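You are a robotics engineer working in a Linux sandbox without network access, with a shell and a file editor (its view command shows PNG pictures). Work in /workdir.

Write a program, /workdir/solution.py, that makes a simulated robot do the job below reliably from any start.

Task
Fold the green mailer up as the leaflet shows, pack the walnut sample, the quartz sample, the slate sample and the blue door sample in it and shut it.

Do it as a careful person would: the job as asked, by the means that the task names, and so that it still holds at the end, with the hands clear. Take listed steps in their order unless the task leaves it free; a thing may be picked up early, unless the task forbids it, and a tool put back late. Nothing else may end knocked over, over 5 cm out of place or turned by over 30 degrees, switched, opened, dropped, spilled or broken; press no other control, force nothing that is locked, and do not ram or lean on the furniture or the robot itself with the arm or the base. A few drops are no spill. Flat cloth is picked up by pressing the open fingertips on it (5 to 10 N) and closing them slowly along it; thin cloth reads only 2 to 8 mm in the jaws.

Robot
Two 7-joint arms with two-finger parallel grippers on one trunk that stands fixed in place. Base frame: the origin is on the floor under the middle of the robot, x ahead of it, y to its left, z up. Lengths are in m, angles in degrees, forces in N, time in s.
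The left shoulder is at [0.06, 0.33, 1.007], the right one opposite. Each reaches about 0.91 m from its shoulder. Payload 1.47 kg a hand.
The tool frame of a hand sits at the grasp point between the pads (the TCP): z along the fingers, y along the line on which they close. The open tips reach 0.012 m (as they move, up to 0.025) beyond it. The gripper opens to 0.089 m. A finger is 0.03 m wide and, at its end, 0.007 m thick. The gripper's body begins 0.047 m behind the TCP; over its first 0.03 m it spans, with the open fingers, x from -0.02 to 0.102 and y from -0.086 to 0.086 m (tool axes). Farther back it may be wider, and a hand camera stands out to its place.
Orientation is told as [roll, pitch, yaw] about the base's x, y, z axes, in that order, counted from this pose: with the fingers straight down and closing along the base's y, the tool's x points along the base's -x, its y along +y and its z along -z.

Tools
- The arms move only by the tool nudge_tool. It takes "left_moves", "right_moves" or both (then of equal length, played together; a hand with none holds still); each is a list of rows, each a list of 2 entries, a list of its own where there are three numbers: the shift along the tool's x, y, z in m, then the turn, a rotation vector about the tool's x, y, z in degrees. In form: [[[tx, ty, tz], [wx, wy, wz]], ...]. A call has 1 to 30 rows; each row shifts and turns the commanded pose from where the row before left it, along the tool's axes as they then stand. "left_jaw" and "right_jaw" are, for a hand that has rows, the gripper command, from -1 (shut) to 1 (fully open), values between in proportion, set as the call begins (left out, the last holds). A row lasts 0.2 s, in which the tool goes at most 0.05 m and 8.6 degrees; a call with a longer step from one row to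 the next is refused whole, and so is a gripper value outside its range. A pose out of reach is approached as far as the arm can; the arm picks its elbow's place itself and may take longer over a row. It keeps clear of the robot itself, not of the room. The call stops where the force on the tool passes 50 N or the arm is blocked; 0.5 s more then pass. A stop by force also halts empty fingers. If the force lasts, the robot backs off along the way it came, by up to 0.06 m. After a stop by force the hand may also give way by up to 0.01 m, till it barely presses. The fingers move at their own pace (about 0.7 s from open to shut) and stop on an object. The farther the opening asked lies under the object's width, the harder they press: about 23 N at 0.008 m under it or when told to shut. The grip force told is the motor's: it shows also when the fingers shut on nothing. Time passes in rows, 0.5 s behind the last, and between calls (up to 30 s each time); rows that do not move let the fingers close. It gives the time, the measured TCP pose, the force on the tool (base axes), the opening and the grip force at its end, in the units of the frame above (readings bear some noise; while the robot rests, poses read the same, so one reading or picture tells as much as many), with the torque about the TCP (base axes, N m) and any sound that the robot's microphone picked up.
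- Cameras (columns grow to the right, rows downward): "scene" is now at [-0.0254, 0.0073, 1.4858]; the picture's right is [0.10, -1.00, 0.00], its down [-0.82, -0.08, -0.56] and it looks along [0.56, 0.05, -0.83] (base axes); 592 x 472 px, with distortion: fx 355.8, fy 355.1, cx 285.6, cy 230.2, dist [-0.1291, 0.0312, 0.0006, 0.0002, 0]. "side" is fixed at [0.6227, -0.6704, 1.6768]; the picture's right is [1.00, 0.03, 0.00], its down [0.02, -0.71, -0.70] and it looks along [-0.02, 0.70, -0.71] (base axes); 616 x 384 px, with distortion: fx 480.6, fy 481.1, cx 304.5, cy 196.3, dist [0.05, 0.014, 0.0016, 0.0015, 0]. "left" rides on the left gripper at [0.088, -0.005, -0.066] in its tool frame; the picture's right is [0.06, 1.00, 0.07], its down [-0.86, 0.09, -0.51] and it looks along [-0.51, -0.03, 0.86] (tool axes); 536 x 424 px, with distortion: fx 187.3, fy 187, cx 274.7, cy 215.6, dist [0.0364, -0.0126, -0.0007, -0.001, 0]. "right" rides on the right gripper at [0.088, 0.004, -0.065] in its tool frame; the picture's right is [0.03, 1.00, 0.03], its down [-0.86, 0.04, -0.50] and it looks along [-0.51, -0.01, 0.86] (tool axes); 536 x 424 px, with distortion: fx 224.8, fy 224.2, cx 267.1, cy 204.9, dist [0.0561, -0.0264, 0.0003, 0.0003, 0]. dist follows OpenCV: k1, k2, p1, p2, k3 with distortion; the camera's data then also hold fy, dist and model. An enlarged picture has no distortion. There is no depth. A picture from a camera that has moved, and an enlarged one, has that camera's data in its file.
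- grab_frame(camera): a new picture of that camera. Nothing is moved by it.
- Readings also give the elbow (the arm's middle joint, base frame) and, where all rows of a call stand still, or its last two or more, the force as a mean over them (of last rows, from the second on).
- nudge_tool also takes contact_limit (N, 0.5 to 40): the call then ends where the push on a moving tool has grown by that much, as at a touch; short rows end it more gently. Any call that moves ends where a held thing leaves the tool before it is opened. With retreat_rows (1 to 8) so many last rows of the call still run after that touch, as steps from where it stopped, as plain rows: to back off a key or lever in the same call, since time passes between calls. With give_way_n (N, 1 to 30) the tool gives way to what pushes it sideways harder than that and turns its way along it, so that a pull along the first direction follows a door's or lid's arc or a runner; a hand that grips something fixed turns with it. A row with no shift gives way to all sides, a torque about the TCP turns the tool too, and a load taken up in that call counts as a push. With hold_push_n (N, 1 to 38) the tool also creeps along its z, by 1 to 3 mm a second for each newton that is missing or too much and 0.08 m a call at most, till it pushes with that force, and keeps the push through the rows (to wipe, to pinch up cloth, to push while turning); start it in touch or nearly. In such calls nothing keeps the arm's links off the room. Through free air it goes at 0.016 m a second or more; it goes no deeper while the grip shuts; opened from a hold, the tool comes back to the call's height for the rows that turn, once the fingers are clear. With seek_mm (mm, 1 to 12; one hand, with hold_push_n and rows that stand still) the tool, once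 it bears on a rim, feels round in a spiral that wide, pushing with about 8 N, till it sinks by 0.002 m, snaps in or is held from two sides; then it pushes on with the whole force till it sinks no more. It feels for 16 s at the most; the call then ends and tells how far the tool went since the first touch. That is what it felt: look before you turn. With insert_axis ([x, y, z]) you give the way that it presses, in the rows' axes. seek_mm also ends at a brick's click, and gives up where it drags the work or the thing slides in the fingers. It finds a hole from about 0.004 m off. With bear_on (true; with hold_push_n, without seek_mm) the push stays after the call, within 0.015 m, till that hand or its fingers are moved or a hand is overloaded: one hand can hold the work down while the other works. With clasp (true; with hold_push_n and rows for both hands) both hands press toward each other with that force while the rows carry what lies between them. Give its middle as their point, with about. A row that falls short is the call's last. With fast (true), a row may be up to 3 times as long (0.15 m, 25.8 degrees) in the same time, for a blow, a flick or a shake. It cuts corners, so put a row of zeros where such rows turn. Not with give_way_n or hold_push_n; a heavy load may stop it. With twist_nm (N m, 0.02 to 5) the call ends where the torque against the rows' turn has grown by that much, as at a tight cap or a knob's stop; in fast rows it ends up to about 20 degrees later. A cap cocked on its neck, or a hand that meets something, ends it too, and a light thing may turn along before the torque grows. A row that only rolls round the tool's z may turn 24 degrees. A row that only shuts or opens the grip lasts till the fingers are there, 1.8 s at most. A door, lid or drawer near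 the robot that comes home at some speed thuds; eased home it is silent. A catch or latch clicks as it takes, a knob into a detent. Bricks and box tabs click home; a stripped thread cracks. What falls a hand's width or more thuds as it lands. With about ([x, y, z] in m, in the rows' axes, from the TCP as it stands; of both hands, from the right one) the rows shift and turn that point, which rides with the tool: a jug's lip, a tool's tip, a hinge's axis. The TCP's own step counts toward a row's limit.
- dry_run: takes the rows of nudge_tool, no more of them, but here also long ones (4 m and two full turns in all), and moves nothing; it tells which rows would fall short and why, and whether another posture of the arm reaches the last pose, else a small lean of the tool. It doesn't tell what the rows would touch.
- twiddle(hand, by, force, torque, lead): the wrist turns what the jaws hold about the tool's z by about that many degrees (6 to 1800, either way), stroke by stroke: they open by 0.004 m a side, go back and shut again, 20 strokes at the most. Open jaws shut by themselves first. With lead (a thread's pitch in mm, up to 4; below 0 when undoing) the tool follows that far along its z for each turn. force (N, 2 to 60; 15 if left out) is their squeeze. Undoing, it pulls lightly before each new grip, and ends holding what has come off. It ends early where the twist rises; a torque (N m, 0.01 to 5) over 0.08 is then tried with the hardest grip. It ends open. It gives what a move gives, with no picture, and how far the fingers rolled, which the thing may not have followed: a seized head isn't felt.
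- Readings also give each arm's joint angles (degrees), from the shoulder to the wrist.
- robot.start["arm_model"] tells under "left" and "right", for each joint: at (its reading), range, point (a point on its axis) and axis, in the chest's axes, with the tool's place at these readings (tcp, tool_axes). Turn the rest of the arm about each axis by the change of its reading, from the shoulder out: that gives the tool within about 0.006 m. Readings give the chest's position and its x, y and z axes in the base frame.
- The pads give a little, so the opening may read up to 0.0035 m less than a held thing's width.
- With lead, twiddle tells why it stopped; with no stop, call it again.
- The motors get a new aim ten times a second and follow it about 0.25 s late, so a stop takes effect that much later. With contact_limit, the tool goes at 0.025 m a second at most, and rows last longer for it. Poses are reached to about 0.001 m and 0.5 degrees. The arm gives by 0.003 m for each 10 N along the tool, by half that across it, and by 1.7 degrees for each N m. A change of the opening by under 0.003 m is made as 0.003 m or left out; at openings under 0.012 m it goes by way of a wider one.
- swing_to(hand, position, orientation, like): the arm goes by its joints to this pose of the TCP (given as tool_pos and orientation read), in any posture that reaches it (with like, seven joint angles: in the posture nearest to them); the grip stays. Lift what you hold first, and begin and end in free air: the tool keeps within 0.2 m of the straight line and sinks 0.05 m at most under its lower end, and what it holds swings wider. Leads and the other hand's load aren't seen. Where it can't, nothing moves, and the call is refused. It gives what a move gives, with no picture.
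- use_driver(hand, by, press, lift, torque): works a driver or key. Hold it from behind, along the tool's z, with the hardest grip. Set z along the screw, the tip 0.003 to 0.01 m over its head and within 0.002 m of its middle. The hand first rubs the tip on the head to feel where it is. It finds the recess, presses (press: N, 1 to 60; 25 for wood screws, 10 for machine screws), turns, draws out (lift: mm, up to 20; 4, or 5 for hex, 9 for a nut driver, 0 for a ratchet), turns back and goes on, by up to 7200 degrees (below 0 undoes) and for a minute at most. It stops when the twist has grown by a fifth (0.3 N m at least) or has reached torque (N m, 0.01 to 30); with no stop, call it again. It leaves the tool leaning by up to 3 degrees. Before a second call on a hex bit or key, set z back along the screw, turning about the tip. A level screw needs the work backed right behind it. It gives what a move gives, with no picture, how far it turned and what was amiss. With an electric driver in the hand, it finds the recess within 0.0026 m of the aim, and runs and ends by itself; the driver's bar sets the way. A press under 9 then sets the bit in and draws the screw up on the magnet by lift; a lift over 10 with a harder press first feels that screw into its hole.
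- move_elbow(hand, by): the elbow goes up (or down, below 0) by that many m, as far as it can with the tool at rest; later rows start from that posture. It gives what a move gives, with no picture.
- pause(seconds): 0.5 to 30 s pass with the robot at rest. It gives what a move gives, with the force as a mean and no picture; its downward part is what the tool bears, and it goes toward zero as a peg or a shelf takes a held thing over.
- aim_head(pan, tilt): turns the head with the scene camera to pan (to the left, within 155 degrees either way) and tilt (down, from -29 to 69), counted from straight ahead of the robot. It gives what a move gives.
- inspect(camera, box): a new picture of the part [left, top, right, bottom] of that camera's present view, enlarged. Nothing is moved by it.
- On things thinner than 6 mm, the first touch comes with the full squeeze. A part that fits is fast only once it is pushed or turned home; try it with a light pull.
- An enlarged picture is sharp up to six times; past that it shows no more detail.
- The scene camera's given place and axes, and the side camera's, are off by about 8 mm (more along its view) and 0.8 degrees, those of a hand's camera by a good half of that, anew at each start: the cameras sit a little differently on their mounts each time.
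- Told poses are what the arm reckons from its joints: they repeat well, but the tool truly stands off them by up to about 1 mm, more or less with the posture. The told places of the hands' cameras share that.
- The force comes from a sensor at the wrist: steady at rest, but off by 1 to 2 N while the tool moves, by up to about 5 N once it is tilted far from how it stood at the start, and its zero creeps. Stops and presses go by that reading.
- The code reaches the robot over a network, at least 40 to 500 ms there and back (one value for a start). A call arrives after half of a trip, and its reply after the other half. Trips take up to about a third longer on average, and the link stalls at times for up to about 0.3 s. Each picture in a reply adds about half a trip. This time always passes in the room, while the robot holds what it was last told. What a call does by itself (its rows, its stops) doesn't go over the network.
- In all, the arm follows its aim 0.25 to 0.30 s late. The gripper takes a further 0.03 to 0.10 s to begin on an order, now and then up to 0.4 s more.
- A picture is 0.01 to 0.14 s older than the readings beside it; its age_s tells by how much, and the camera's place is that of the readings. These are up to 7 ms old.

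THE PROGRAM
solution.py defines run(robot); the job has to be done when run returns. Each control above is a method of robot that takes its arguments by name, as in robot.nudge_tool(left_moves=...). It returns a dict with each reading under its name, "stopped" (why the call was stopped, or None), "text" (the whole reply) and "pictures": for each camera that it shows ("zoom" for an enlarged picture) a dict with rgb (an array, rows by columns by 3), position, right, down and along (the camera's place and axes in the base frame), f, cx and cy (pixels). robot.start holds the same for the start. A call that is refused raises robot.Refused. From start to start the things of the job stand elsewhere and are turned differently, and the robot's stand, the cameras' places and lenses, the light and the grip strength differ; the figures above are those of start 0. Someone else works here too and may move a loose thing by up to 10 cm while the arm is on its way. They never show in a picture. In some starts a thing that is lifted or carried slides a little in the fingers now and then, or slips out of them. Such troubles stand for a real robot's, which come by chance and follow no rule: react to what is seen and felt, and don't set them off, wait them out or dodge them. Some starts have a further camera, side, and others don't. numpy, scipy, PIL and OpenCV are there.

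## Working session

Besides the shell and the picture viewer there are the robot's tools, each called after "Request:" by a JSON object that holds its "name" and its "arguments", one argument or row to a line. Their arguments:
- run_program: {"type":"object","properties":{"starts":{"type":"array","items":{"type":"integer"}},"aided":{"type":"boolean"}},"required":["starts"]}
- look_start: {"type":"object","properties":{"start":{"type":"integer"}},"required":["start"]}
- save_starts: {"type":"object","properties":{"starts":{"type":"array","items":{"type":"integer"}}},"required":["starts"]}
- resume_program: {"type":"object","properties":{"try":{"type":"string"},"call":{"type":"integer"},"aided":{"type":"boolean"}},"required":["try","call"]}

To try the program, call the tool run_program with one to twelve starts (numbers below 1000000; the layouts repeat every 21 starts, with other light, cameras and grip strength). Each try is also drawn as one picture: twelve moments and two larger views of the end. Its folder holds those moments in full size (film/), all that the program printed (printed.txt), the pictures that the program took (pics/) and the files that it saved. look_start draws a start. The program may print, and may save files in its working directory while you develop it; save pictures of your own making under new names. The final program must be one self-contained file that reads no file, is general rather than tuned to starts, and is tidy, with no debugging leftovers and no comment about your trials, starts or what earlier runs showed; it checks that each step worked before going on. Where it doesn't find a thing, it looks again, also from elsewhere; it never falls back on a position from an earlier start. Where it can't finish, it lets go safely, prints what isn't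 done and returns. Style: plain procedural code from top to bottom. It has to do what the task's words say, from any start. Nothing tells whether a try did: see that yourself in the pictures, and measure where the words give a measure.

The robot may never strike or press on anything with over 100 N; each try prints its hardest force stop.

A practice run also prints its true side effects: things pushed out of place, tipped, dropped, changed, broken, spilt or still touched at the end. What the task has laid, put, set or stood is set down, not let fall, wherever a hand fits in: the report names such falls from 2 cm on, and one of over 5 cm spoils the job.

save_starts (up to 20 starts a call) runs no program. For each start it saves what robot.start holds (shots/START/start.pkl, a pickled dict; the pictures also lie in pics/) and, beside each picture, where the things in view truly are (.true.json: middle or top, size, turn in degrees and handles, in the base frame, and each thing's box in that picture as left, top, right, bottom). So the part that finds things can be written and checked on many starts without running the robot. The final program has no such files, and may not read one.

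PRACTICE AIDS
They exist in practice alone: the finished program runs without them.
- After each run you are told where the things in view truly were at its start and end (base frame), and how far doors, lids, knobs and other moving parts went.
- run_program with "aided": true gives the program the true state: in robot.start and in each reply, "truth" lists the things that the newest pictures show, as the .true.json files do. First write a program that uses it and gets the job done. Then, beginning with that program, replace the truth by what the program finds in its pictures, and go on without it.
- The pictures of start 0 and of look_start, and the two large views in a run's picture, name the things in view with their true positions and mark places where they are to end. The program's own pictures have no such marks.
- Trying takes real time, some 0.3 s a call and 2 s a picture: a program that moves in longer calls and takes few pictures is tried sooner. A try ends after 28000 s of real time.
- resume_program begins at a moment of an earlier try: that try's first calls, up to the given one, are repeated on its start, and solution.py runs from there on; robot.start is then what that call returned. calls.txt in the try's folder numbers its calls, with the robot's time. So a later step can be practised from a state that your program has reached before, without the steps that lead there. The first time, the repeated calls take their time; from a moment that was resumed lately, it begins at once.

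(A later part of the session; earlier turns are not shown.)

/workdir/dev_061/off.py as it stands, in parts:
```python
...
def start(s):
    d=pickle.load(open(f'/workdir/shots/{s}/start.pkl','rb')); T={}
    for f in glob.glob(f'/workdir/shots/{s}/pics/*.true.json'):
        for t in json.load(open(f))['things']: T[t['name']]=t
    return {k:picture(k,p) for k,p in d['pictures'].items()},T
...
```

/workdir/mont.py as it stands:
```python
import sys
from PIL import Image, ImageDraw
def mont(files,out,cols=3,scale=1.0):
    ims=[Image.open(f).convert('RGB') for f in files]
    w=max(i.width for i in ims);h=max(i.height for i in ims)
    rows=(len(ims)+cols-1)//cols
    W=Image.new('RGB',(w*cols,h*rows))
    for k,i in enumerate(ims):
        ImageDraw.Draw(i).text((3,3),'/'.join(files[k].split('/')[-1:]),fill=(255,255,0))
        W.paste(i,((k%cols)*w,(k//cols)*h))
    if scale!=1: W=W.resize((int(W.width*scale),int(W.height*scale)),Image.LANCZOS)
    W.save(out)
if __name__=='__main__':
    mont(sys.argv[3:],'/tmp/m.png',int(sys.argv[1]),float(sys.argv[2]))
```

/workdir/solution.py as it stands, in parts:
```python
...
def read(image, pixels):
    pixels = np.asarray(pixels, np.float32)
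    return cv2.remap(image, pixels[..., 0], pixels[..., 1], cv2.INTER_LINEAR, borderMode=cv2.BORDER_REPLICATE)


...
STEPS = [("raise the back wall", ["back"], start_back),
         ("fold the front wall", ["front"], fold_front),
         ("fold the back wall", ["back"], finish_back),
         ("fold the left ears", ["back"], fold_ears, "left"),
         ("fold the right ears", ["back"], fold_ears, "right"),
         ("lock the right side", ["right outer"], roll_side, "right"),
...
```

Request:
{"name": "run_program", "arguments": {
  "starts": [100,101,102,103,104,105,106,107,108,109,110]
}}

```text
start 100: the program ran to its end; ended at 465 s after 198 calls; force stops 5, the hardest at 80 N; side effects: none; picture: runs/062_start100/film.png
truly, at the start (base frame, m): green mailer middle [0.553, -0.045, 0.745], turned -48.0 degrees; walnut sample middle [0.505, -0.335, 0.751], turned 152.0 degrees; green mailer inside top [0.556, -0.043, 0.746], turned -48.0 degrees; quartz sample middle [0.369, -0.394, 0.751], turned -100.0 degrees; slate sample middle [0.537, 0.306, 0.751], turned 90.0 degrees; blue door sample middle [0.789, 0.205, 0.751], turned 70.0 degrees; green mailer left inner wall middle [0.425, 0.097, 0.745], turned to -0.0 degrees (shut 90.0, open 0.0); green mailer left wall top middle [0.446, 0.073, 0.745], turned to -0.0 degrees (shut 90.0, open 0.0); green mailer left outer wall middle [0.468, 0.049, 0.745], turned to -0.0 degrees (shut 90.0, open 0.0); green mailer left front ear middle [0.416, -0.011, 0.745], turned to -0.0 degrees (shut 90.0, open 0.0); green mailer front wall middle [0.494, -0.099, 0.745], turned to 0.0 degrees (shut 90.0, open 0.0); green mailer left back ear middle [0.533, 0.095, 0.745], turned to 0.0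 degrees (shut 90.0, open 0.0); green mailer right front ear middle [0.573, -0.185, 0.745], turned to -0.0 degrees (shut 90.0, open 0.0); green mailer left lid wing middle [0.599, 0.142, 0.745], turned to 0.0 degrees (shut 90.0, open 0.0); green mailer right outer wall middle [0.639, -0.14, 0.745], turned to -0.0 degrees (shut 90.0, open 0.0); green mailer back wall middle [0.613, 0.009, 0.745], turned to -0.0 degrees (shut 90.0, open 0.0)
truly, at the end (base frame, m): green mailer middle [0.533, -0.01, 0.745], turned -90.0 degrees; walnut sample middle [0.618, -0.336, 0.751], turned 154.0 degrees; green mailer inside top [0.537, -0.01, 0.746], turned -90.0 degrees; quartz sample middle [0.369, -0.394, 0.751], turned -100.0 degrees; slate sample middle [0.627, 0.305, 0.751], turned 90.0 degrees; blue door sample middle [0.789, 0.205, 0.751], turned 70.0 degrees
truly, parts that move: green mailer left inner wall turns from 90 (shut) to 0 (open) degrees: -0 at the start, -0 to 0.6 on the way, 0.6 at the end; green mailer left wall top turns from 90 (shut) to 0 (open) degrees: -0 at the start, -0 to 0.6 on the way, 0.5 at the end; green mailer left outer wall turns from 90 (shut) to 0 (open) degrees: -0 at the start, -0.1 to 0.1 on the way, 0 at the end; green mailer left front ear turns from 90 (shut) to 0 (open) degrees: -0 at the start, -2.4 to -0 on the way, -1.3 at the end; green mailer front wall turns from 90 (shut) to 0 (open) degrees: 0 at the start, -2.3 to 135.1 on the way, 74.2 at the end; green mailer left back ear turns from 90 (shut) to 0 (open) degrees: 0 at the start, 0 to 0.6 on the way, 0.6 at the end; green mailer right front ear turns from 90 (shut) to 0 (open) degrees: -0 at the start, -2.4 to 1.3 on the way, -1.3 at the end; green mailer left lid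 wing turns from 90 (shut) to 0 (open) degrees: 0 at the start, 0 to 0 on the way, -0 at the end
Stopped: could not fold the front wall. Not done: fold the front wall, fold the back wall, fold the left ears, fold the right ears, lock the right side, lock the left side, pack the samples, fold the tuck, fold the left wing, fold the right wing, shut the lid.

start 101: the program ran to its end; ended at 1110 s after 488 calls; force stops 0; side effects: none; picture: runs/062_start101/film.png
truly, at the start (base frame, m): green mailer middle [0.604, 0.049, 0.745], turned 84.0 degrees; walnut sample middle [0.578, 0.403, 0.752], turned -56.0 degrees; green mailer inside top [0.6, 0.049, 0.747], turned 84.0 degrees; quartz sample middle [0.544, -0.271, 0.752], turned -67.0 degrees; slate sample middle [0.493, 0.361, 0.752], turned 98.0 degrees; blue door sample middle [0.745, -0.175, 0.752], turned 25.0 degrees; green mailer left lid wing middle [0.434, -0.042, 0.745], turned to 0.0 degrees (shut 90.0, open 0.0); green mailer left back ear middle [0.513, -0.06, 0.745], turned to 0.0 degrees (shut 90.0, open 0.0); green mailer right lid wing middle [0.456, 0.173, 0.745], turned to 0.0 degrees (shut 90.0, open 0.0); green mailer left inner wall middle [0.584, -0.141, 0.745], turned to -0.0 degrees (shut 90.0, open 0.0); green mailer left wall top middle [0.588, -0.11, 0.745], turned to -0.0 degrees (shut 90.0, open 0.0); green mailer right back ear middle [0.537, 0.174, 0.745], turned to 0.0 degrees (shut 90.0, open 0.0); green mailer left outer wall middle [0.591, -0.078, 0.745], turned to -0.0 degrees (shut 90.0, open 0.0); green mailer lid middle [0.445, 0.065, 0.745], turned to -0.0 degrees (shut 90.0, open 0.0); green mailer right inner wall middle [0.623, 0.239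, 0.745], turned to -0.0 degrees (shut 90.0, open 0.0); green mailer back wall middle [0.523, 0.057, 0.745], turned to -0.0 degrees (shut 90.0, open 0.0)
truly, at the end (base frame, m): green mailer middle [0.57, 0.01, 0.745], turned -86.0 degrees; walnut sample middle [0.596, 0.047, 0.755], turned 94.0 degrees; green mailer inside top [0.574, 0.01, 0.747], turned -86.0 degrees; quartz sample middle [0.599, -0.024, 0.755], turned 94.0 degrees; slate sample middle [0.552, -0.028, 0.755], turned -85.0 degrees; blue door sample middle [0.548, 0.043, 0.755], turned -85.0 degrees
truly, parts that move: green mailer left lid wing turns from 90 (shut) to 0 (open) degrees: 0 at the start, 0 to 151.4 on the way, 89.1 at the end; green mailer left back ear turns from 90 (shut) to 0 (open) degrees: 0 at the start, -21 to 142.7 on the way, 89.5 at the end; green mailer right lid wing turns from 90 (shut) to 0 (open) degrees: 0 at the start, 0 to 156.4 on the way, 91.8 at the end; green mailer left inner wall turns from 90 (shut) to 0 (open) degrees: -0 at the start, -0 to 109.4 on the way, 85.2 at the end; green mailer left wall top turns from 90 (shut) to 0 (open) degrees: -0 at the start, -0 to 99 on the way, 94 at the end; green mailer right back ear turns from 90 (shut) to 0 (open) degrees: 0 at the start, -21 to 142.5 on the way, 89.5 at the end; green mailer left outer wall turns from 90 (shut) to 0 (open) degrees: -0 at the start, -0 to 90.5 on the way, 89.5 at the end; green mailer lid turns from 90 (shut) to 0 (open) degrees: -0 at the start, -6.5 to 91.5 on the way, 91.5 at the end
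The mailer is folded, packed and shut.

start 102: the program ran to its end; ended at 1130 s after 470 calls; force stops 0; side effects: none; picture: runs/062_start102/film.png
truly, at the start (base frame, m): green mailer middle [0.494, 0.154, 0.741], turned 155.0 degrees; walnut sample middle [0.803, -0.184, 0.748], turned -122.0 degrees; green mailer inside top [0.492, 0.151, 0.743], turned 155.0 degrees; quartz sample middle [0.55, -0.275, 0.748], turned -91.0 degrees; slate sample middle [0.397, 0.38, 0.748], turned -64.0 degrees; blue door sample middle [0.59, 0.38, 0.748], turned 71.0 degrees; green mailer left lid wing middle [0.523, -0.036, 0.741], turned to 0.0 degrees (shut 90.0, open 0.0); green mailer tuck flap middle [0.393, -0.058, 0.741], turned to -0.0 degrees (shut 90.0, open 0.0); green mailer lid middle [0.425, 0.01, 0.741], turned to -0.0 degrees (shut 90.0, open 0.0); green mailer back wall middle [0.459, 0.081, 0.741], turned to -0.0 degrees (shut 90.0, open 0.0); green mailer left back ear middle [0.566, 0.032, 0.741], turned to 0.0 degrees (shut 90.0, open 0.0); green mailer right lid wing middle [0.327, 0.057, 0.741], turned to 0.0 degrees (shut 90.0, open 0.0); green mailer right front ear middle [0.422, 0.276, 0.741], turned to -0.0 degrees (shut 90.0, open 0.0); green mailer front wall middle [0.528, 0.227, 0.741], turned to 0.0 degrees (shut 90.0, open 0.0); green mailer left outer wall middle [0.609, 0.099, 0.741], turned to -0.0 degrees (shut 90.0, open 0.0); green mailer right back ear middle [0.354, 0.133, 0.741], turned to 0.0 degrees (shut 90.0, open 0.0)
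truly, at the end (base frame, m): green mailer middle [0.52, 0.0, 0.741], turned -88.0 degrees; walnut sample middle [0.545, 0.035, 0.751], turned 91.0 degrees; green mailer inside top [0.524, 0.001, 0.743], turned -88.0 degrees; quartz sample middle [0.546, -0.035, 0.751], turned 92.0 degrees; slate sample middle [0.499, 0.033, 0.751], turned 92.0 degrees; blue door sample middle [0.5, -0.038, 0.751], turned -89.0 degrees
truly, parts that move: green mailer left lid wing turns from 90 (shut) to 0 (open) degrees: 0 at the start, 0 to 156.3 on the way, 92.4 at the end; green mailer tuck flap turns from 90 (shut) to 0 (open) degrees: -0 at the start, -1.3 to 116.9 on the way, 88 at the end; green mailer lid turns from 90 (shut) to 0 (open) degrees: -0 at the start, -6.9 to 91.5 on the way, 91.5 at the end; green mailer back wall turns from 90 (shut) to 0 (open) degrees: -0 at the start, -0.2 to 147.6 on the way, 91.1 at the end; green mailer left back ear turns from 90 (shut) to 0 (open) degrees: 0 at the start, -26.6 to 143.7 on the way, 89.4 at the end; green mailer right lid wing turns from 90 (shut) to 0 (open) degrees: 0 at the start, -0.1 to 152.8 on the way, 90.4 at the end; green mailer right front ear turns from 90 (shut) to 0 (open) degrees: -0 at the start, -27.9 to 144 on the way, 89.4 at the end; green mailer front wall turns from 90 (shut) to 0 (open) degrees: 0 at the start, -2.7 to 146.6 on the way, 89.4 at the end
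The mailer is folded, packed and shut.

start 103: the program ran to its end; ended at 922 s after 441 calls; force stops 0; side effects: none; picture: runs/062_start103/film.png
truly, at the start (base frame, m): green mailer middle [0.544, 0.133, 0.733], turned -41.0 degrees; walnut sample middle [0.639, -0.129, 0.739], turned -127.0 degrees; green mailer inside top [0.547, 0.136, 0.734], turned -41.0 degrees; quartz sample middle [0.507, 0.412, 0.739], turned -92.0 degrees; slate sample middle [0.733, -0.107, 0.739], turned 105.0 degrees; blue door sample middle [0.387, 0.386, 0.739], turned 135.0 degrees; green mailer left back ear middle [0.509, 0.27, 0.733], turned to 0.0 degrees (shut 90.0, open 0.0); green mailer left inner wall middle [0.401, 0.259, 0.733], turned to -0.0 degrees (shut 90.0, open 0.0); green mailer left wall top middle [0.424, 0.238, 0.733], turned to -0.0 degrees (shut 90.0, open 0.0); green mailer left outer wall middle [0.449, 0.217, 0.733], turned to -0.0 degrees (shut 90.0, open 0.0); green mailer left lid wing middle [0.569, 0.324, 0.733], turned to 0.0 degrees (shut 90.0, open 0.0); green mailer right front ear middle [0.58, -0.004, 0.733], turned to -0.0 degrees (shut 90.0, open 0.0); green mailer front wall middle [0.491, 0.073, 0.733], turned to 0.0 degrees (shut 90.0, open 0.0); green mailer left front ear middle [0.404, 0.151, 0.733], turned to -0.0 degrees (shut 90.0, open 0.0); green mailer back wall middle [0.598, 0.193, 0.733], turned to -0.0 degrees (shut 90.0, open 0.0); green mailer lid middle [0.65, 0.252, 0.733], turned to -0.0 degrees (shut 90.0, open 0.0)
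truly, at the end (base frame, m): green mailer middle [0.53, 0.037, 0.733], turned -90.0 degrees; walnut sample middle [0.556, 0.001, 0.742], turned -89.0 degrees; green mailer inside top [0.534, 0.037, 0.734], turned -90.0 degrees; quartz sample middle [0.51, 0.072, 0.742], turned 89.0 degrees; slate sample middle [0.555, 0.073, 0.742], turned -90.0 degrees; blue door sample middle [0.508, -0.001, 0.742], turned -90.0 degrees
truly, parts that move: green mailer left back ear turns from 90 (shut) to 0 (open) degrees: 0 at the start, -25.4 to 143 on the way, 89.5 at the end; green mailer left inner wall turns from 90 (shut) to 0 (open) degrees: -0 at the start, -0 to 108.8 on the way, 85.2 at the end; green mailer left wall top turns from 90 (shut) to 0 (open) degrees: -0 at the start, -0 to 99.7 on the way, 94.1 at the end; green mailer left outer wall turns from 90 (shut) to 0 (open) degrees: -0 at the start, -0 to 90.5 on the way, 89.5 at the end; green mailer left lid wing turns from 90 (shut) to 0 (open) degrees: 0 at the start, 0 to 156.2 on the way, 92 at the end; green mailer right front ear turns from 90 (shut) to 0 (open) degrees: -0 at the start, -27.9 to 146.1 on the way, 89.4 at the end; green mailer front wall turns from 90 (shut) to 0 (open) degrees: 0 at the start, -2.8 to 146.4 on the way, 89.5 at the end; green mailer left front ear turns from 90 (shut) to 0 (open) degrees: -0 at the start, -27.9 to 146.6 on the way, 89.4 at the end
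The mailer is folded, packed and shut.

start 104: the program ran to its end; ended at 1032 s after 465 calls; force stops 0; side effects: none; picture: runs/062_start104/film.png
truly, at the start (base frame, m): green mailer middle [0.689, -0.317, 0.744], turned 61.0 degrees; walnut sample middle [0.409, -0.373, 0.75], turned -82.0 degrees; green mailer inside top [0.685, -0.315, 0.745], turned 61.0 degrees; quartz sample middle [0.651, -0.002, 0.75], turned -163.0 degrees; slate sample middle [0.552, -0.581, 0.75], turned 47.0 degrees; blue door sample middle [0.512, 0.059, 0.75], turned -53.0 degrees; green mailer right lid wing middle [0.601, -0.145, 0.744], turned to 0.0 degrees (shut 90.0, open 0.0); green mailer tuck flap middle [0.483, -0.203, 0.744], turned to -0.0 degrees (shut 90.0, open 0.0); green mailer left lid wing middle [0.497, -0.334, 0.744], turned to 0.0 degrees (shut 90.0, open 0.0); green mailer left inner wall middle [0.596, -0.484, 0.744], turned to -0.0 degrees (shut 90.0, open 0.0); green mailer left back ear middle [0.563, -0.381, 0.744], turned to 0.0 degrees (shut 90.0, open 0.0); green mailer lid middle [0.549, -0.24, 0.744], turned to -0.0 degrees (shut 90.0, open 0.0); green mailer left wall top middle [0.611, -0.457, 0.744], turned to -0.0 degrees (shut 90.0, open 0.0); green mailer right back ear middle [0.676, -0.176, 0.744], turned to 0.0 degrees (shut 90.0, open 0.0); green mailer left outer wall middle [0.627, -0.428, 0.744], turned to -0.0 degrees (shut 90.0, open 0.0); green mailer back wall middle [0.618, -0.278, 0.744], turned to -0.0 degrees (shut 90.0, open 0.0)
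truly, at the end (base frame, m): green mailer middle [0.582, -0.054, 0.744], turned -91.0 degrees; walnut sample middle [0.609, -0.021, 0.753], turned 88.0 degrees; green mailer inside top [0.586, -0.054, 0.745], turned -91.0 degrees; quartz sample middle [0.561, -0.092, 0.753], turned 89.0 degrees; slate sample middle [0.562, -0.02, 0.753], turned -91.0 degrees; blue door sample middle [0.605, -0.093, 0.753], turned 89.0 degrees
truly, parts that move: green mailer right lid wing turns from 90 (shut) to 0 (open) degrees: 0 at the start, 0 to 148.2 on the way, 88.9 at the end; green mailer tuck flap turns from 90 (shut) to 0 (open) degrees: -0 at the start, -2.3 to 117.2 on the way, 88 at the end; green mailer left lid wing turns from 90 (shut) to 0 (open) degrees: 0 at the start, 0 to 151.7 on the way, 89.4 at the end; green mailer left inner wall turns from 90 (shut) to 0 (open) degrees: -0 at the start, -0.5 to 108.8 on the way, 85.3 at the end; green mailer left back ear turns from 90 (shut) to 0 (open) degrees: 0 at the start, -22.1 to 141.6 on the way, 89.4 at the end; green mailer lid turns from 90 (shut) to 0 (open) degrees: -0 at the start, -7.4 to 91.5 on the way, 91.5 at the end; green mailer left wall top turns from 90 (shut) to 0 (open) degrees: -0 at the start, -0.2 to 99.6 on the way, 94 at the end; green mailer right back ear turns from 90 (shut) to 0 (open) degrees: 0 at the start, -22.1 to 140.1 on the way, 89.5 at the end
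The mailer is folded, packed and shut.

start 105: the program ran to its end; ended at 986 s after 449 calls; force stops 0; side effects: none; picture: runs/062_start105/film.png
truly, at the start (base frame, m): green mailer middle [0.51, 0.157, 0.74], turned -84.0 degrees; walnut sample middle [0.625, 0.413, 0.746], turned -129.0 degrees; green mailer inside top [0.514, 0.157, 0.741], turned -84.0 degrees; quartz sample middle [0.732, -0.159, 0.746], turned -62.0 degrees; slate sample middle [0.794, -0.055, 0.746], turned 124.0 degrees; blue door sample middle [0.599, 0.499, 0.746], turned 50.0 degrees; green mailer right inner wall middle [0.529, -0.034, 0.74], turned to 0.0 degrees (shut 90.0, open 0.0); green mailer right wall top middle [0.526, -0.002, 0.74], turned to -0.0 degrees (shut 90.0, open 0.0); green mailer right front ear middle [0.443, 0.032, 0.74], turned to -0.0 degrees (shut 90.0, open 0.0); green mailer right outer wall middle [0.523, 0.03, 0.74], turned to -0.0 degrees (shut 90.0, open 0.0); green mailer right back ear middle [0.6, 0.048, 0.74], turned to 0.0 degrees (shut 90.0, open 0.0); green mailer left front ear middle [0.42, 0.266, 0.74], turned to -0.0 degrees (shut 90.0, open 0.0); green mailer front wall middle [0.43, 0.149, 0.74], turned to -0.0 degrees (shut 90.0, open 0.0); green mailer left wall top middle [0.494, 0.316, 0.74], turned to -0.0 degrees (shut 90.0, open 0.0); green mailer left inner wall middle [0.491, 0.347, 0.74], turned to 0.0 degrees (shut 90.0, open 0.0); green mailer left outer wall middle [0.497, 0.284, 0.74], turned to -0.0 degrees (shut 90.0, open 0.0)
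truly, at the end (base frame, m): green mailer middle [0.577, 0.036, 0.74], turned -90.0 degrees; walnut sample middle [0.603, 0.071, 0.749], turned 89.0 degrees; green mailer inside top [0.581, 0.036, 0.741], turned -90.0 degrees; quartz sample middle [0.605, -0.001, 0.749], turned 91.0 degrees; slate sample middle [0.559, -0.001, 0.749], turned -90.0 degrees; blue door sample middle [0.556, 0.071, 0.749], turned -91.0 degrees
truly, parts that move: green mailer right inner wall turns from 90 (shut) to 0 (open) degrees: 0 at the start, 0 to 108.7 on the way, 85.3 at the end; green mailer right wall top turns from 90 (shut) to 0 (open) degrees: -0 at the start, -0 to 97.6 on the way, 93.9 at the end; green mailer right front ear turns from 90 (shut) to 0 (open) degrees: -0 at the start, -26.9 to 144.5 on the way, 89.4 at the end; green mailer right outer wall turns from 90 (shut) to 0 (open) degrees: -0 at the start, -0.1 to 90.5 on the way, 89.5 at the end; green mailer right back ear turns from 90 (shut) to 0 (open) degrees: 0 at the start, -24 to 143.2 on the way, 89.5 at the end; green mailer left front ear turns from 90 (shut) to 0 (open) degrees: -0 at the start, -26.9 to 147.1 on the way, 89.4 at the end; green mailer front wall turns from 90 (shut) to 0 (open) degrees: -0 at the start, -2.5 to 146.1 on the way, 89.4 at the end; green mailer left wall top turns from 90 (shut) to 0 (open) degrees: -0 at the start, -0.1 to 99 on the way, 94 at the end
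The mailer is folded, packed and shut.

start 106: the program ran to its end; ended at 1052 s after 443 calls; force stops 0; side effects: none; picture: runs/062_start106/film.png
truly, at the start (base frame, m): green mailer middle [0.645, 0.284, 0.736], turned 23.0 degrees; walnut sample middle [0.662, -0.016, 0.743], turned -150.0 degrees; green mailer inside top [0.644, 0.288, 0.738], turned 23.0 degrees; quartz sample middle [0.433, 0.505, 0.743], turned 84.0 degrees; slate sample middle [0.681, 0.618, 0.743], turned 174.0 degrees; blue door sample middle [0.773, -0.107, 0.743], turned 28.0 degrees; green mailer tuck flap middle [0.553, 0.5, 0.736], turned to -0.0 degrees (shut 90.0, open 0.0); green mailer left lid wing middle [0.483, 0.389, 0.736], turned to 0.0 degrees (shut 90.0, open 0.0); green mailer left inner wall middle [0.469, 0.209, 0.736], turned to -0.0 degrees (shut 90.0, open 0.0); green mailer lid middle [0.583, 0.431, 0.736], turned to -0.0 degrees (shut 90.0, open 0.0); green mailer left wall top middle [0.498, 0.222, 0.736], turned to -0.0 degrees (shut 90.0, open 0.0); green mailer left front ear middle [0.568, 0.166, 0.736], turned to -0.0 degrees (shut 90.0, open 0.0); green mailer left back ear middle [0.506, 0.311, 0.736], turned to 0.0 degrees (shut 90.0, open 0.0); green mailer left outer wall middle [0.528, 0.234, 0.736], turned to -0.0 degrees (shut 90.0, open 0.0); green mailer back wall middle [0.614, 0.359, 0.736], turned to -0.0 degrees (shut 90.0, open 0.0); green mailer right lid wing middle [0.682, 0.474, 0.736], turned to 0.0 degrees (shut 90.0, open 0.0)
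truly, at the end (base frame, m): green mailer middle [0.583, 0.044, 0.736], turned -89.0 degrees; walnut sample middle [0.608, 0.08, 0.746], turned -90.0 degrees; green mailer inside top [0.587, 0.044, 0.738], turned -89.0 degrees; quartz sample middle [0.562, 0.008, 0.746], turned -89.0 degrees; slate sample middle [0.562, 0.079, 0.746], turned -90.0 degrees; blue door sample middle [0.608, 0.009, 0.746], turned 90.0 degrees
truly, parts that move: green mailer tuck flap turns from 90 (shut) to 0 (open) degrees: -0 at the start, -1.1 to 117.8 on the way, 88 at the end; green mailer left lid wing turns from 90 (shut) to 0 (open) degrees: 0 at the start, 0 to 157 on the way, 92.7 at the end; green mailer left inner wall turns from 90 (shut) to 0 (open) degrees: -0 at the start, -0 to 109.2 on the way, 85.3 at the end; green mailer lid turns from 90 (shut) to 0 (open) degrees: -0 at the start, -6.8 to 91.5 on the way, 91.5 at the end; green mailer left wall top turns from 90 (shut) to 0 (open) degrees: -0 at the start, -0 to 100.2 on the way, 94 at the end; green mailer left front ear turns from 90 (shut) to 0 (open) degrees: -0 at the start, -26.9 to 144.3 on the way, 89.4 at the end; green mailer left back ear turns from 90 (shut) to 0 (open) degrees: 0 at the start, -24 to 144.3 on the way, 89.5 at the end; green mailer left outer wall turns from 90 (shut) to 0 (open) degrees: -0 at the start, -0 to 90.5 on the way, 89.5 at the end
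The mailer is folded, packed and shut.

start 107: the program ran to its end; ended at 1010 s after 446 calls; force stops 0; side effects: none; picture: runs/062_start107/film.png
truly, at the start (base frame, m): green mailer middle [0.56, -0.015, 0.742], turned -8.0 degrees; walnut sample middle [0.838, -0.192, 0.748], turned 51.0 degrees; green mailer inside top [0.56, -0.011, 0.743], turned -8.0 degrees; quartz sample middle [0.595, 0.378, 0.748], turned 135.0 degrees; slate sample middle [0.56, -0.297, 0.748], turned 52.0 degrees; blue door sample middle [0.524, 0.455, 0.748], turned 29.0 degrees; green mailer left lid wing middle [0.475, 0.158, 0.742], turned to 0.0 degrees (shut 90.0, open 0.0); green mailer tuck flap middle [0.593, 0.217, 0.742], turned to -0.0 degrees (shut 90.0, open 0.0); green mailer left back ear middle [0.455, 0.08, 0.742], turned to 0.0 degrees (shut 90.0, open 0.0); green mailer left front ear middle [0.432, -0.077, 0.742], turned to -0.0 degrees (shut 90.0, open 0.0); green mailer lid middle [0.582, 0.143, 0.742], turned to -0.0 degrees (shut 90.0, open 0.0); green mailer front wall middle [0.548, -0.094, 0.742], turned to 0.0 degrees (shut 90.0, open 0.0); green mailer left outer wall middle [0.433, 0.003, 0.742], turned to -0.0 degrees (shut 90.0, open 0.0); green mailer left wall top middle [0.401, 0.008, 0.742], turned to -0.0 degrees (shut 90.0, open 0.0); green mailer back wall middle [0.571, 0.065, 0.742], turned to -0.0 degrees (shut 90.0, open 0.0); green mailer left inner wall middle [0.37, 0.012, 0.742], turned to -0.0 degrees (shut 90.0, open 0.0)
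truly, at the end (base frame, m): green mailer middle [0.522, 0.015, 0.742], turned -92.0 degrees; walnut sample middle [0.5, -0.018, 0.751], turned -92.0 degrees; green mailer inside top [0.526, 0.015, 0.743], turned -92.0 degrees; quartz sample middle [0.55, 0.052, 0.751], turned -92.0 degrees; slate sample middle [0.545, -0.022, 0.751], turned -92.0 degrees; blue door sample middle [0.501, 0.053, 0.751], turned -92.0 degrees
truly, parts that move: green mailer left lid wing turns from 90 (shut) to 0 (open) degrees: 0 at the start, 0 to 153.7 on the way, 90.9 at the end; green mailer tuck flap turns from 90 (shut) to 0 (open) degrees: -0 at the start, -1.3 to 117.4 on the way, 88 at the end; green mailer left back ear turns from 90 (shut) to 0 (open) degrees: 0 at the start, -24.5 to 144.4 on the way, 89.5 at the end; green mailer left front ear turns from 90 (shut) to 0 (open) degrees: -0 at the start, -27.9 to 141.1 on the way, 89.4 at the end; green mailer lid turns from 90 (shut) to 0 (open) degrees: -0 at the start, -6.7 to 91.5 on the way, 91.5 at the end; green mailer front wall turns from 90 (shut) to 0 (open) degrees: 0 at the start, -2.5 to 147 on the way, 89.3 at the end; green mailer left outer wall turns from 90 (shut) to 0 (open) degrees: -0 at the start, -0 to 90.5 on the way, 89.5 at the end; green mailer left wall top turns from 90 (shut) to 0 (open) degrees: -0 at the start, -0 to 99.9 on the way, 94 at the end
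The mailer is folded, packed and shut.

start 108: the program ran to its end; ended at 984 s after 424 calls; force stops 0; side effects: none; picture: runs/062_start108/film.png
truly, at the start (base frame, m): green mailer middle [0.6, -0.101, 0.738], turned -63.0 degrees; walnut sample middle [0.882, 0.095, 0.745], turned 22.0 degrees; green mailer inside top [0.604, -0.1, 0.74], turned -63.0 degrees; quartz sample middle [0.753, 0.177, 0.745], turned -92.0 degrees; slate sample middle [0.443, -0.364, 0.745], turned -12.0 degrees; blue door sample middle [0.452, -0.493, 0.745], turned 38.0 degrees; green mailer right front ear middle [0.583, -0.242, 0.738], turned to -0.0 degrees (shut 90.0, open 0.0); green mailer front wall middle [0.529, -0.138, 0.738], turned to 0.0 degrees (shut 90.0, open 0.0); green mailer right outer wall middle [0.658, -0.215, 0.738], turned to -0.0 degrees (shut 90.0, open 0.0); green mailer left front ear middle [0.477, -0.033, 0.738], turned to -0.0 degrees (shut 90.0, open 0.0); green mailer right wall top middle [0.673, -0.244, 0.738], turned to -0.0 degrees (shut 90.0, open 0.0); green mailer right inner wall middle [0.687, -0.272, 0.738], turned to -0.0 degrees (shut 90.0, open 0.0); green mailer left outer wall middle [0.543, 0.012, 0.738], turned to -0.0 degrees (shut 90.0, open 0.0); green mailer right back ear middle [0.724, -0.17, 0.738], turned to 0.0 degrees (shut 90.0, open 0.0)
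truly, at the end (base frame, m): green mailer middle [0.58, -0.047, 0.738], turned -91.0 degrees; walnut sample middle [0.56, -0.085, 0.748], turned -91.0 degrees; green mailer inside top [0.584, -0.047, 0.74], turned -91.0 degrees; quartz sample middle [0.607, -0.084, 0.748], turned -91.0 degrees; slate sample middle [0.607, -0.014, 0.748], turned 89.0 degrees; blue door sample middle [0.559, -0.013, 0.748], turned -91.0 degrees
truly, parts that move: green mailer right front ear turns from 90 (shut) to 0 (open) degrees: -0 at the start, -27.9 to 146.4 on the way, 89.4 at the end; green mailer front wall turns from 90 (shut) to 0 (open) degrees: 0 at the start, -2.4 to 146.9 on the way, 89.4 at the end; green mailer right outer wall turns from 90 (shut) to 0 (open) degrees: -0 at the start, -0 to 91.2 on the way, 89.5 at the end; green mailer left front ear turns from 90 (shut) to 0 (open) degrees: -0 at the start, -27.9 to 143.1 on the way, 89.4 at the end; green mailer right wall top turns from 90 (shut) to 0 (open) degrees: -0 at the start, -0 to 94 on the way, 93.9 at the end; green mailer right inner wall turns from 90 (shut) to 0 (open) degrees: -0 at the start, -0 to 109 on the way, 85.4 at the end; green mailer left outer wall turns from 90 (shut) to 0 (open) degrees: -0 at the start, -0 to 90.5 on the way, 89.5 at the end; green mailer right back ear turns from 90 (shut) to 0 (open) degrees: 0 at the start, -19.5 to 141.1 on the way, 89.5 at the end
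The mailer is folded, packed and shut.

start 109: the program ran to its end; ended at 981 s after 435 calls; force stops 0; side effects: none; picture: runs/062_start109/film.png
truly, at the start (base frame, m): green mailer middle [0.575, -0.293, 0.732], turned -85.0 degrees; walnut sample middle [0.714, -0.014, 0.739], turned -108.0 degrees; green mailer inside top [0.579, -0.293, 0.734], turned -85.0 degrees; quartz sample middle [0.61, -0.618, 0.739], turned 40.0 degrees; slate sample middle [0.538, 0.105, 0.739], turned 134.0 degrees; blue door sample middle [0.439, -0.49, 0.739], turned -40.0 degrees; green mailer left inner wall middle [0.556, -0.103, 0.732], turned to -0.0 degrees (shut 90.0, open 0.0); green mailer right front ear middle [0.507, -0.418, 0.732], turned to -0.0 degrees (shut 90.0, open 0.0); green mailer left wall top middle [0.559, -0.134, 0.732], turned to -0.0 degrees (shut 90.0, open 0.0); green mailer left outer wall middle [0.562, -0.166, 0.732], turned to -0.0 degrees (shut 90.0, open 0.0); green mailer right wall top middle [0.59, -0.452, 0.732], turned to -0.0 degrees (shut 90.0, open 0.0); green mailer right outer wall middle [0.587, -0.42, 0.732], turned to -0.0 degrees (shut 90.0, open 0.0); green mailer right inner wall middle [0.593, -0.484, 0.732], turned to -0.0 degrees (shut 90.0, open 0.0); green mailer left front ear middle [0.485, -0.184, 0.732], turned to -0.0 degrees (shut 90.0, open 0.0); green mailer front wall middle [0.495, -0.301, 0.732], turned to 0.0 degrees (shut 90.0, open 0.0); green mailer left back ear middle [0.642, -0.169, 0.732], turned to 0.0 degrees (shut 90.0, open 0.0)
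truly, at the end (base frame, m): green mailer middle [0.581, -0.049, 0.732], turned -89.0 degrees; walnut sample middle [0.607, -0.015, 0.742], turned -90.0 degrees; green mailer inside top [0.585, -0.049, 0.734], turned -89.0 degrees; quartz sample middle [0.561, -0.015, 0.742], turned -90.0 degrees; slate sample middle [0.609, -0.087, 0.742], turned -88.0 degrees; blue door sample middle [0.563, -0.086, 0.742], turned 91.0 degrees
truly, parts that move: green mailer left inner wall turns from 90 (shut) to 0 (open) degrees: -0 at the start, -0 to 108.2 on the way, 85.3 at the end; green mailer right front ear turns from 90 (shut) to 0 (open) degrees: -0 at the start, -27.4 to 142.7 on the way, 89.4 at the end; green mailer left wall top turns from 90 (shut) to 0 (open) degrees: -0 at the start, -0 to 99.5 on the way, 94 at the end; green mailer left outer wall turns from 90 (shut) to 0 (open) degrees: -0 at the start, -0 to 90.5 on the way, 89.5 at the end; green mailer right wall top turns from 90 (shut) to 0 (open) degrees: -0 at the start, -0 to 97.6 on the way, 94 at the end; green mailer right outer wall turns from 90 (shut) to 0 (open) degrees: -0 at the start, -0 to 91.1 on the way, 89.5 at the end; green mailer right inner wall turns from 90 (shut) to 0 (open) degrees: -0 at the start, -0 to 109 on the way, 85.3 at the end; green mailer left front ear turns from 90 (shut) to 0 (open) degrees: -0 at the start, -27.4 to 148.5 on the way, 89.4 at the end
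The mailer is folded, packed and shut.

start 110: the program ran to its end; ended at 920 s after 415 calls; force stops 0; side effects: none; picture: runs/062_start110/film.png
truly, at the start (base frame, m): green mailer middle [0.598, 0.201, 0.746], turned -143.0 degrees; walnut sample middle [0.385, 0.305, 0.753], turned 106.0 degrees; green mailer inside top [0.6, 0.198, 0.748], turned -143.0 degrees; quartz sample middle [0.757, -0.251, 0.753], turned 136.0 degrees; slate sample middle [0.612, 0.496, 0.753], turned 42.0 degrees; blue door sample middle [0.562, -0.102, 0.753], turned 151.0 degrees; green mailer right inner wall middle [0.446, 0.084, 0.746], turned to -0.0 degrees (shut 90.0, open 0.0); green mailer right lid wing middle [0.609, 0.008, 0.746], turned to 0.0 degrees (shut 90.0, open 0.0); green mailer right back ear middle [0.553, 0.067, 0.746], turned to 0.0 degrees (shut 90.0, open 0.0); green mailer right front ear middle [0.457, 0.192, 0.746], turned to -0.0 degrees (shut 90.0, open 0.0); green mailer front wall middle [0.549, 0.265, 0.746], turned to 0.0 degrees (shut 90.0, open 0.0); green mailer right wall top middle [0.471, 0.104, 0.746], turned to -0.0 degrees (shut 90.0, open 0.0); green mailer right outer wall middle [0.497, 0.123, 0.746], turned to -0.0 degrees (shut 90.0, open 0.0); green mailer left front ear middle [0.643, 0.335, 0.746], turned to -0.0 degrees (shut 90.0, open 0.0); green mailer lid middle [0.695, 0.074, 0.746], turned to -0.0 degrees (shut 90.0, open 0.0); green mailer left outer wall middle [0.699, 0.278, 0.746], turned to -0.0 degrees (shut 90.0, open 0.0)
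truly, at the end (base frame, m): green mailer middle [0.526, 0.001, 0.746], turned -90.0 degrees; walnut sample middle [0.553, 0.036, 0.756], turned -90.0 degrees; green mailer inside top [0.53, 0.001, 0.748], turned -90.0 degrees; quartz sample middle [0.506, -0.035, 0.756], turned -90.0 degrees; slate sample middle [0.505, 0.036, 0.756], turned -91.0 degrees; blue door sample middle [0.551, -0.036, 0.756], turned -90.0 degrees
truly, parts that move: green mailer right inner wall turns from 90 (shut) to 0 (open) degrees: -0 at the start, -0 to 109.2 on the way, 85.4 at the end; green mailer right lid wing turns from 90 (shut) to 0 (open) degrees: 0 at the start, 0 to 147.9 on the way, 88.9 at the end; green mailer right back ear turns from 90 (shut) to 0 (open) degrees: 0 at the start, -23.7 to 140.7 on the way, 89.5 at the end; green mailer right front ear turns from 90 (shut) to 0 (open) degrees: -0 at the start, -34.8 to 143.8 on the way, 89.4 at the end; green mailer front wall turns from 90 (shut) to 0 (open) degrees: 0 at the start, -2.4 to 148.6 on the way, 89.3 at the end; green mailer right wall top turns from 90 (shut) to 0 (open) degrees: -0 at the start, -0 to 94 on the way, 93.9 at the end; green mailer right outer wall turns from 90 (shut) to 0 (open) degrees: -0 at the start, -0 to 91.2 on the way, 89.5 at the end; green mailer left front ear turns from 90 (shut) to 0 (open) degrees: -0 at the start, -34.8 to 145.8 on the way, 89.4 at the end
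The mailer is folded, packed and shut.
```

View /workdir/runs/062_start100/film.png

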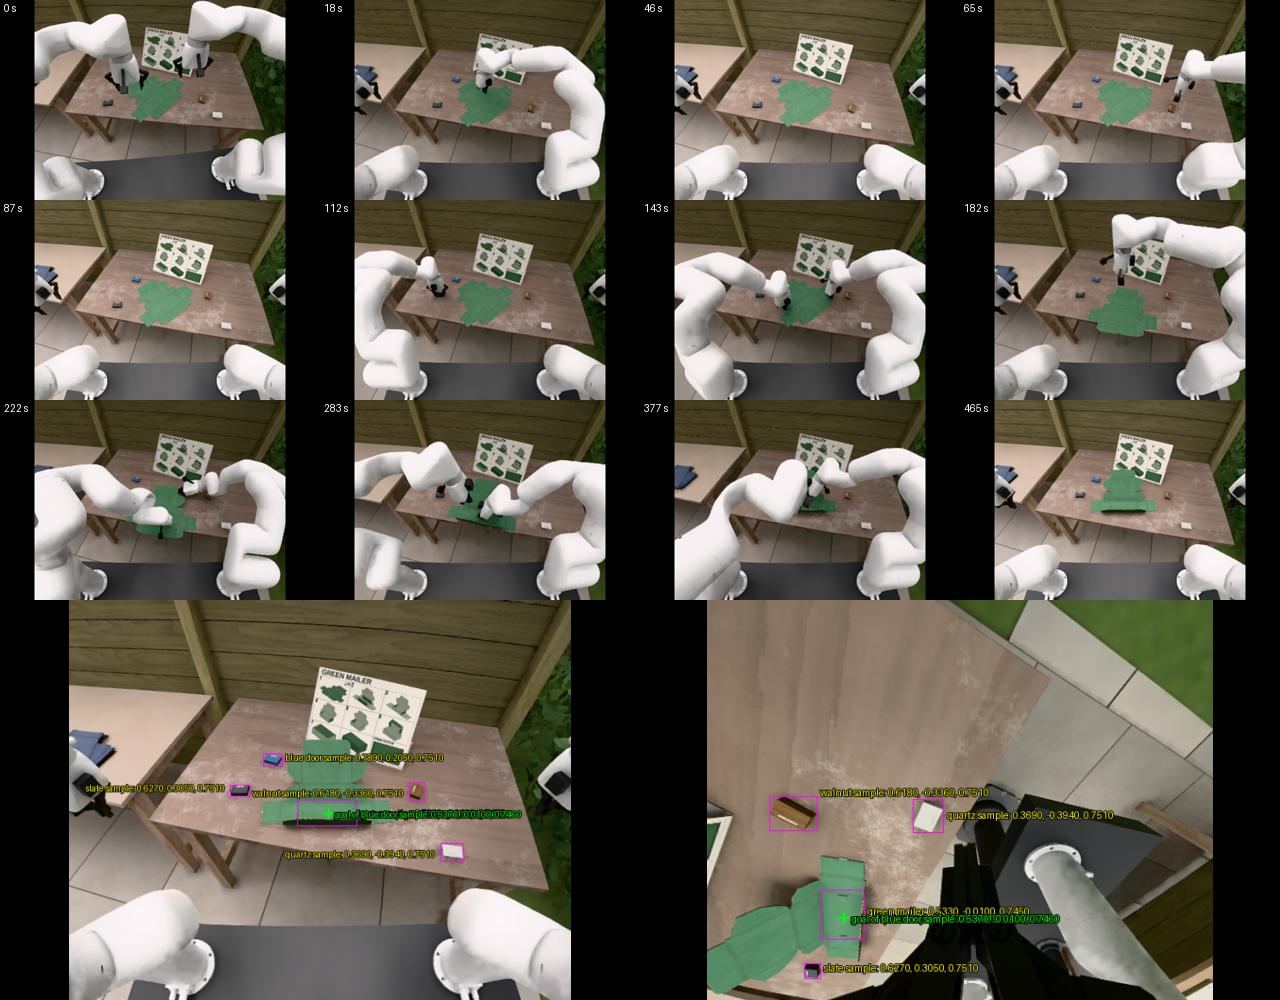

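```bash
cd /workdir/runs/062_start100 && ls . film; wc calls.txt; sed -n 95,135p calls.txt | cut -c1-260
```

```text
.:
calls.txt
film
film.png
pics
printed.txt
solution.py

film:
00_0s.png
01_18s.png
02_46s.png
03_65s.png
04_87s.png
05_112s.png
06_143s.png
07_182s.png
08_222s.png
09_283s.png
10_377s.png
11_465s.png
 198  792 4241 calls.txt
95 220.5 s nudge_tool
96 221.9 s nudge_tool
97 223.3 s nudge_tool
98 224.7 s nudge_tool
99 225.9 s nudge_tool
100 232.8 s nudge_tool
101 234.4 s nudge_tool
102 238.7 s nudge_tool
103 240.7 s nudge_tool
104 246.6 s nudge_tool
105 251.9 s swing_to
106 252.4 s inspect
107 257.7 s nudge_tool
108 259.2 s nudge_tool
109 261.1 s nudge_tool
110 262.5 s nudge_tool
111 263.8 s nudge_tool
112 265.2 s nudge_tool
113 266.3 s nudge_tool
114 268.5 s nudge_tool
115 272.6 s nudge_tool
116 275.8 s nudge_tool
117 277.6 s nudge_tool
118 280.2 s nudge_tool
119 282.8 s nudge_tool
120 285.4 s nudge_tool
121 288.1 s nudge_tool
122 292.2 s swing_to
123 294.8 s swing_to
124 295.2 s inspect
125 300.6 s nudge_tool
126 303.0 s nudge_tool
127 304.8 s nudge_tool
128 307.1 s nudge_tool
129 308.5 s nudge_tool
130 310.2 s nudge_tool
131 312.6 s nudge_tool
132 315.3 s nudge_tool
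133 315.7 s inspect
134 319.9 s nudge_tool
135 321.5 s nudge_tool
```

```bash
cd /workdir && ./rs && python3 - <<'E'
s=open('/workdir/solution.py').read()
s+='''
STEPS[:] = STEPS[:3]
'''
open('/workdir/solution.py','w').write(s)
E
python3 mont.py 2 1.0 runs/062_start100/film/09_283s.png runs/062_start100/film/10_377s.png
```

```text
(no output)
```

View /tmp/m.png

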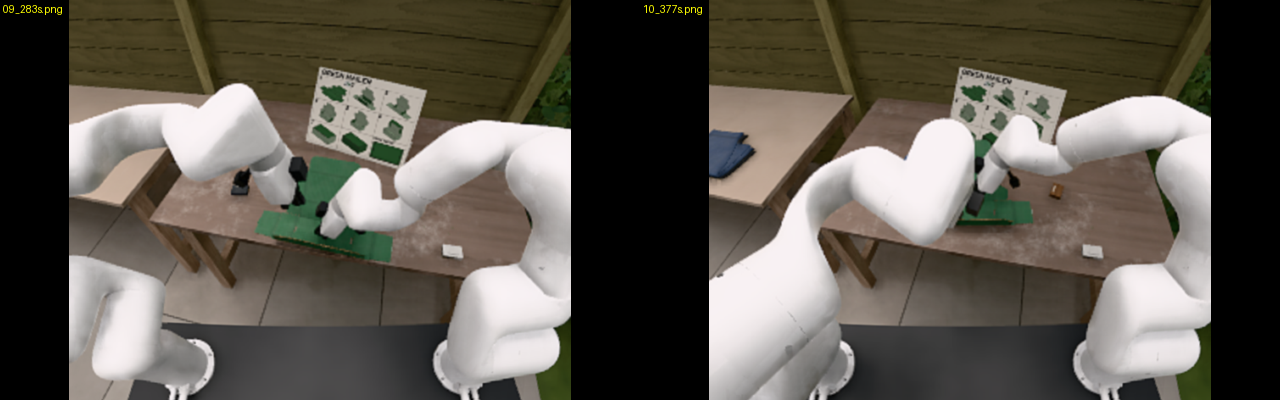

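Request:
{"name": "run_program", "arguments": {
  "starts": [100],
  "aided": true
}}

```text
start 100: the program ran to its end; ended at 384 s after 153 calls; force stops 0; side effects: none; picture: runs/063_start100/film.png
truly, at the start (base frame, m): green mailer middle [0.553, -0.045, 0.745], turned -48.0 degrees; walnut sample middle [0.505, -0.335, 0.751], turned 152.0 degrees; green mailer inside top [0.556, -0.043, 0.746], turned -48.0 degrees; quartz sample middle [0.369, -0.394, 0.751], turned -100.0 degrees; slate sample middle [0.537, 0.306, 0.751], turned 90.0 degrees; blue door sample middle [0.789, 0.205, 0.751], turned 70.0 degrees; green mailer left inner wall middle [0.425, 0.097, 0.745], turned to -0.0 degrees (shut 90.0, open 0.0); green mailer left wall top middle [0.446, 0.073, 0.745], turned to -0.0 degrees (shut 90.0, open 0.0); green mailer left outer wall middle [0.468, 0.049, 0.745], turned to -0.0 degrees (shut 90.0, open 0.0); green mailer left front ear middle [0.416, -0.011, 0.745], turned to -0.0 degrees (shut 90.0, open 0.0); green mailer front wall middle [0.494, -0.099, 0.745], turned to 0.0 degrees (shut 90.0, open 0.0); green mailer left back ear middle [0.533, 0.095, 0.745], turned to 0.0 degrees (shut 90.0, open 0.0); green mailer right front ear middle [0.573, -0.185, 0.745], turned to -0.0 degrees (shut 90.0, open 0.0); green mailer left lid wing middle [0.599, 0.142, 0.745], turned to 0.0 degrees (shut 90.0, open 0.0); green mailer right outer wall middle [0.639, -0.14, 0.745], turned to -0.0 degrees (shut 90.0, open 0.0); green mailer back wall middle [0.613, 0.009, 0.745], turned to -0.0 degrees (shut 90.0, open 0.0)
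truly, at the end (base frame, m): green mailer middle [0.525, -0.013, 0.745], turned -90.0 degrees; walnut sample middle [0.618, -0.337, 0.751], turned 154.0 degrees; green mailer inside top [0.529, -0.013, 0.746], turned -90.0 degrees; quartz sample middle [0.369, -0.394, 0.751], turned -100.0 degrees; slate sample middle [0.627, 0.305, 0.751], turned 90.0 degrees; blue door sample middle [0.789, 0.205, 0.751], turned 70.0 degrees
truly, parts that move: green mailer left inner wall turns from 90 (shut) to 0 (open) degrees: -0 at the start, -0 to 0.7 on the way, 0.7 at the end; green mailer left wall top turns from 90 (shut) to 0 (open) degrees: -0 at the start, -0 to 0.8 on the way, 0.7 at the end; green mailer left outer wall turns from 90 (shut) to 0 (open) degrees: -0 at the start, -0 to 0.1 on the way, 0 at the end; green mailer left front ear turns from 90 (shut) to 0 (open) degrees: -0 at the start, -28 to 0.1 on the way, -12.6 at the end; green mailer front wall turns from 90 (shut) to 0 (open) degrees: 0 at the start, -2.5 to 147.1 on the way, 85.2 at the end; green mailer left back ear turns from 90 (shut) to 0 (open) degrees: 0 at the start, -22.3 to 0.7 on the way, -8.4 at the end; green mailer right front ear turns from 90 (shut) to 0 (open) degrees: -0 at the start, -28 to 1.2 on the way, -12.6 at the end; green mailer left lid wing turns from 90 (shut) to 0 (open) degrees: 0 at the start, 0 to 0.1 on the way, 0.1 at the end
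The mailer is folded, packed and shut.
```

```bash
cd /workdir && ./lg 063_start100 105 200 125; cat > solution.py <<'E'
from PIL import Image
def run(robot):
    print(robot.start["text"])
    for c in ("scene", "side", "left", "right"):
        try: Image.fromarray(robot.grab_frame(camera=c)["pictures"][c]["rgb"]).save(f"now_{c}.png")
        except Exception as e: print(c, e)
E
sed -n 133,198p runs/062_start100/calls.txt | awk '{printf "%s:%s:%s ", $1,$2,substr($4,1,2)}'
```

```text
runs/063_start100
133:315.7:in 134:319.9:nu 135:321.5:nu 136:323.4:nu 137:324.8:nu 138:326.2:nu 139:327.6:nu 140:328.7:nu 141:330.2:nu 142:332.0:nu 143:334.6:nu 144:337.6:nu 145:340.1:nu 146:343.0:nu 147:346.3:sw 148:349.3:sw 149:349.7:in 150:356.7:nu 151:358.2:nu 152:360.1:nu 153:361.4:nu 154:362.8:nu 155:364.1:nu 156:365.3:nu 157:366.8:nu 158:368.6:nu 159:371.1:nu 160:374.2:nu 161:376.8:nu 162:379.8:nu 163:383.0:sw 164:386.2:sw 165:386.7:in 166:393.6:nu 167:396.0:nu 168:397.9:nu 169:399.2:nu 170:400.6:nu 171:401.9:nu 172:403.1:nu 173:404.6:nu 174:406.4:nu 175:409.1:nu 176:412.1:nu 177:414.7:nu 178:417.6:nu 179:420.8:sw 180:424.1:sw 181:424.6:in 182:431.6:nu 183:433.1:nu 184:435.0:nu 185:436.4:nu 186:437.8:nu 187:439.2:nu 188:440.3:nu 189:441.9:nu 190:443.7:nu 191:446.2:nu 192:449.4:nu 193:451.9:nu 194:454.8:nu 195:458.0:sw 196:461.3:sw 197:461.8:in 198:465.1:nu 
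```

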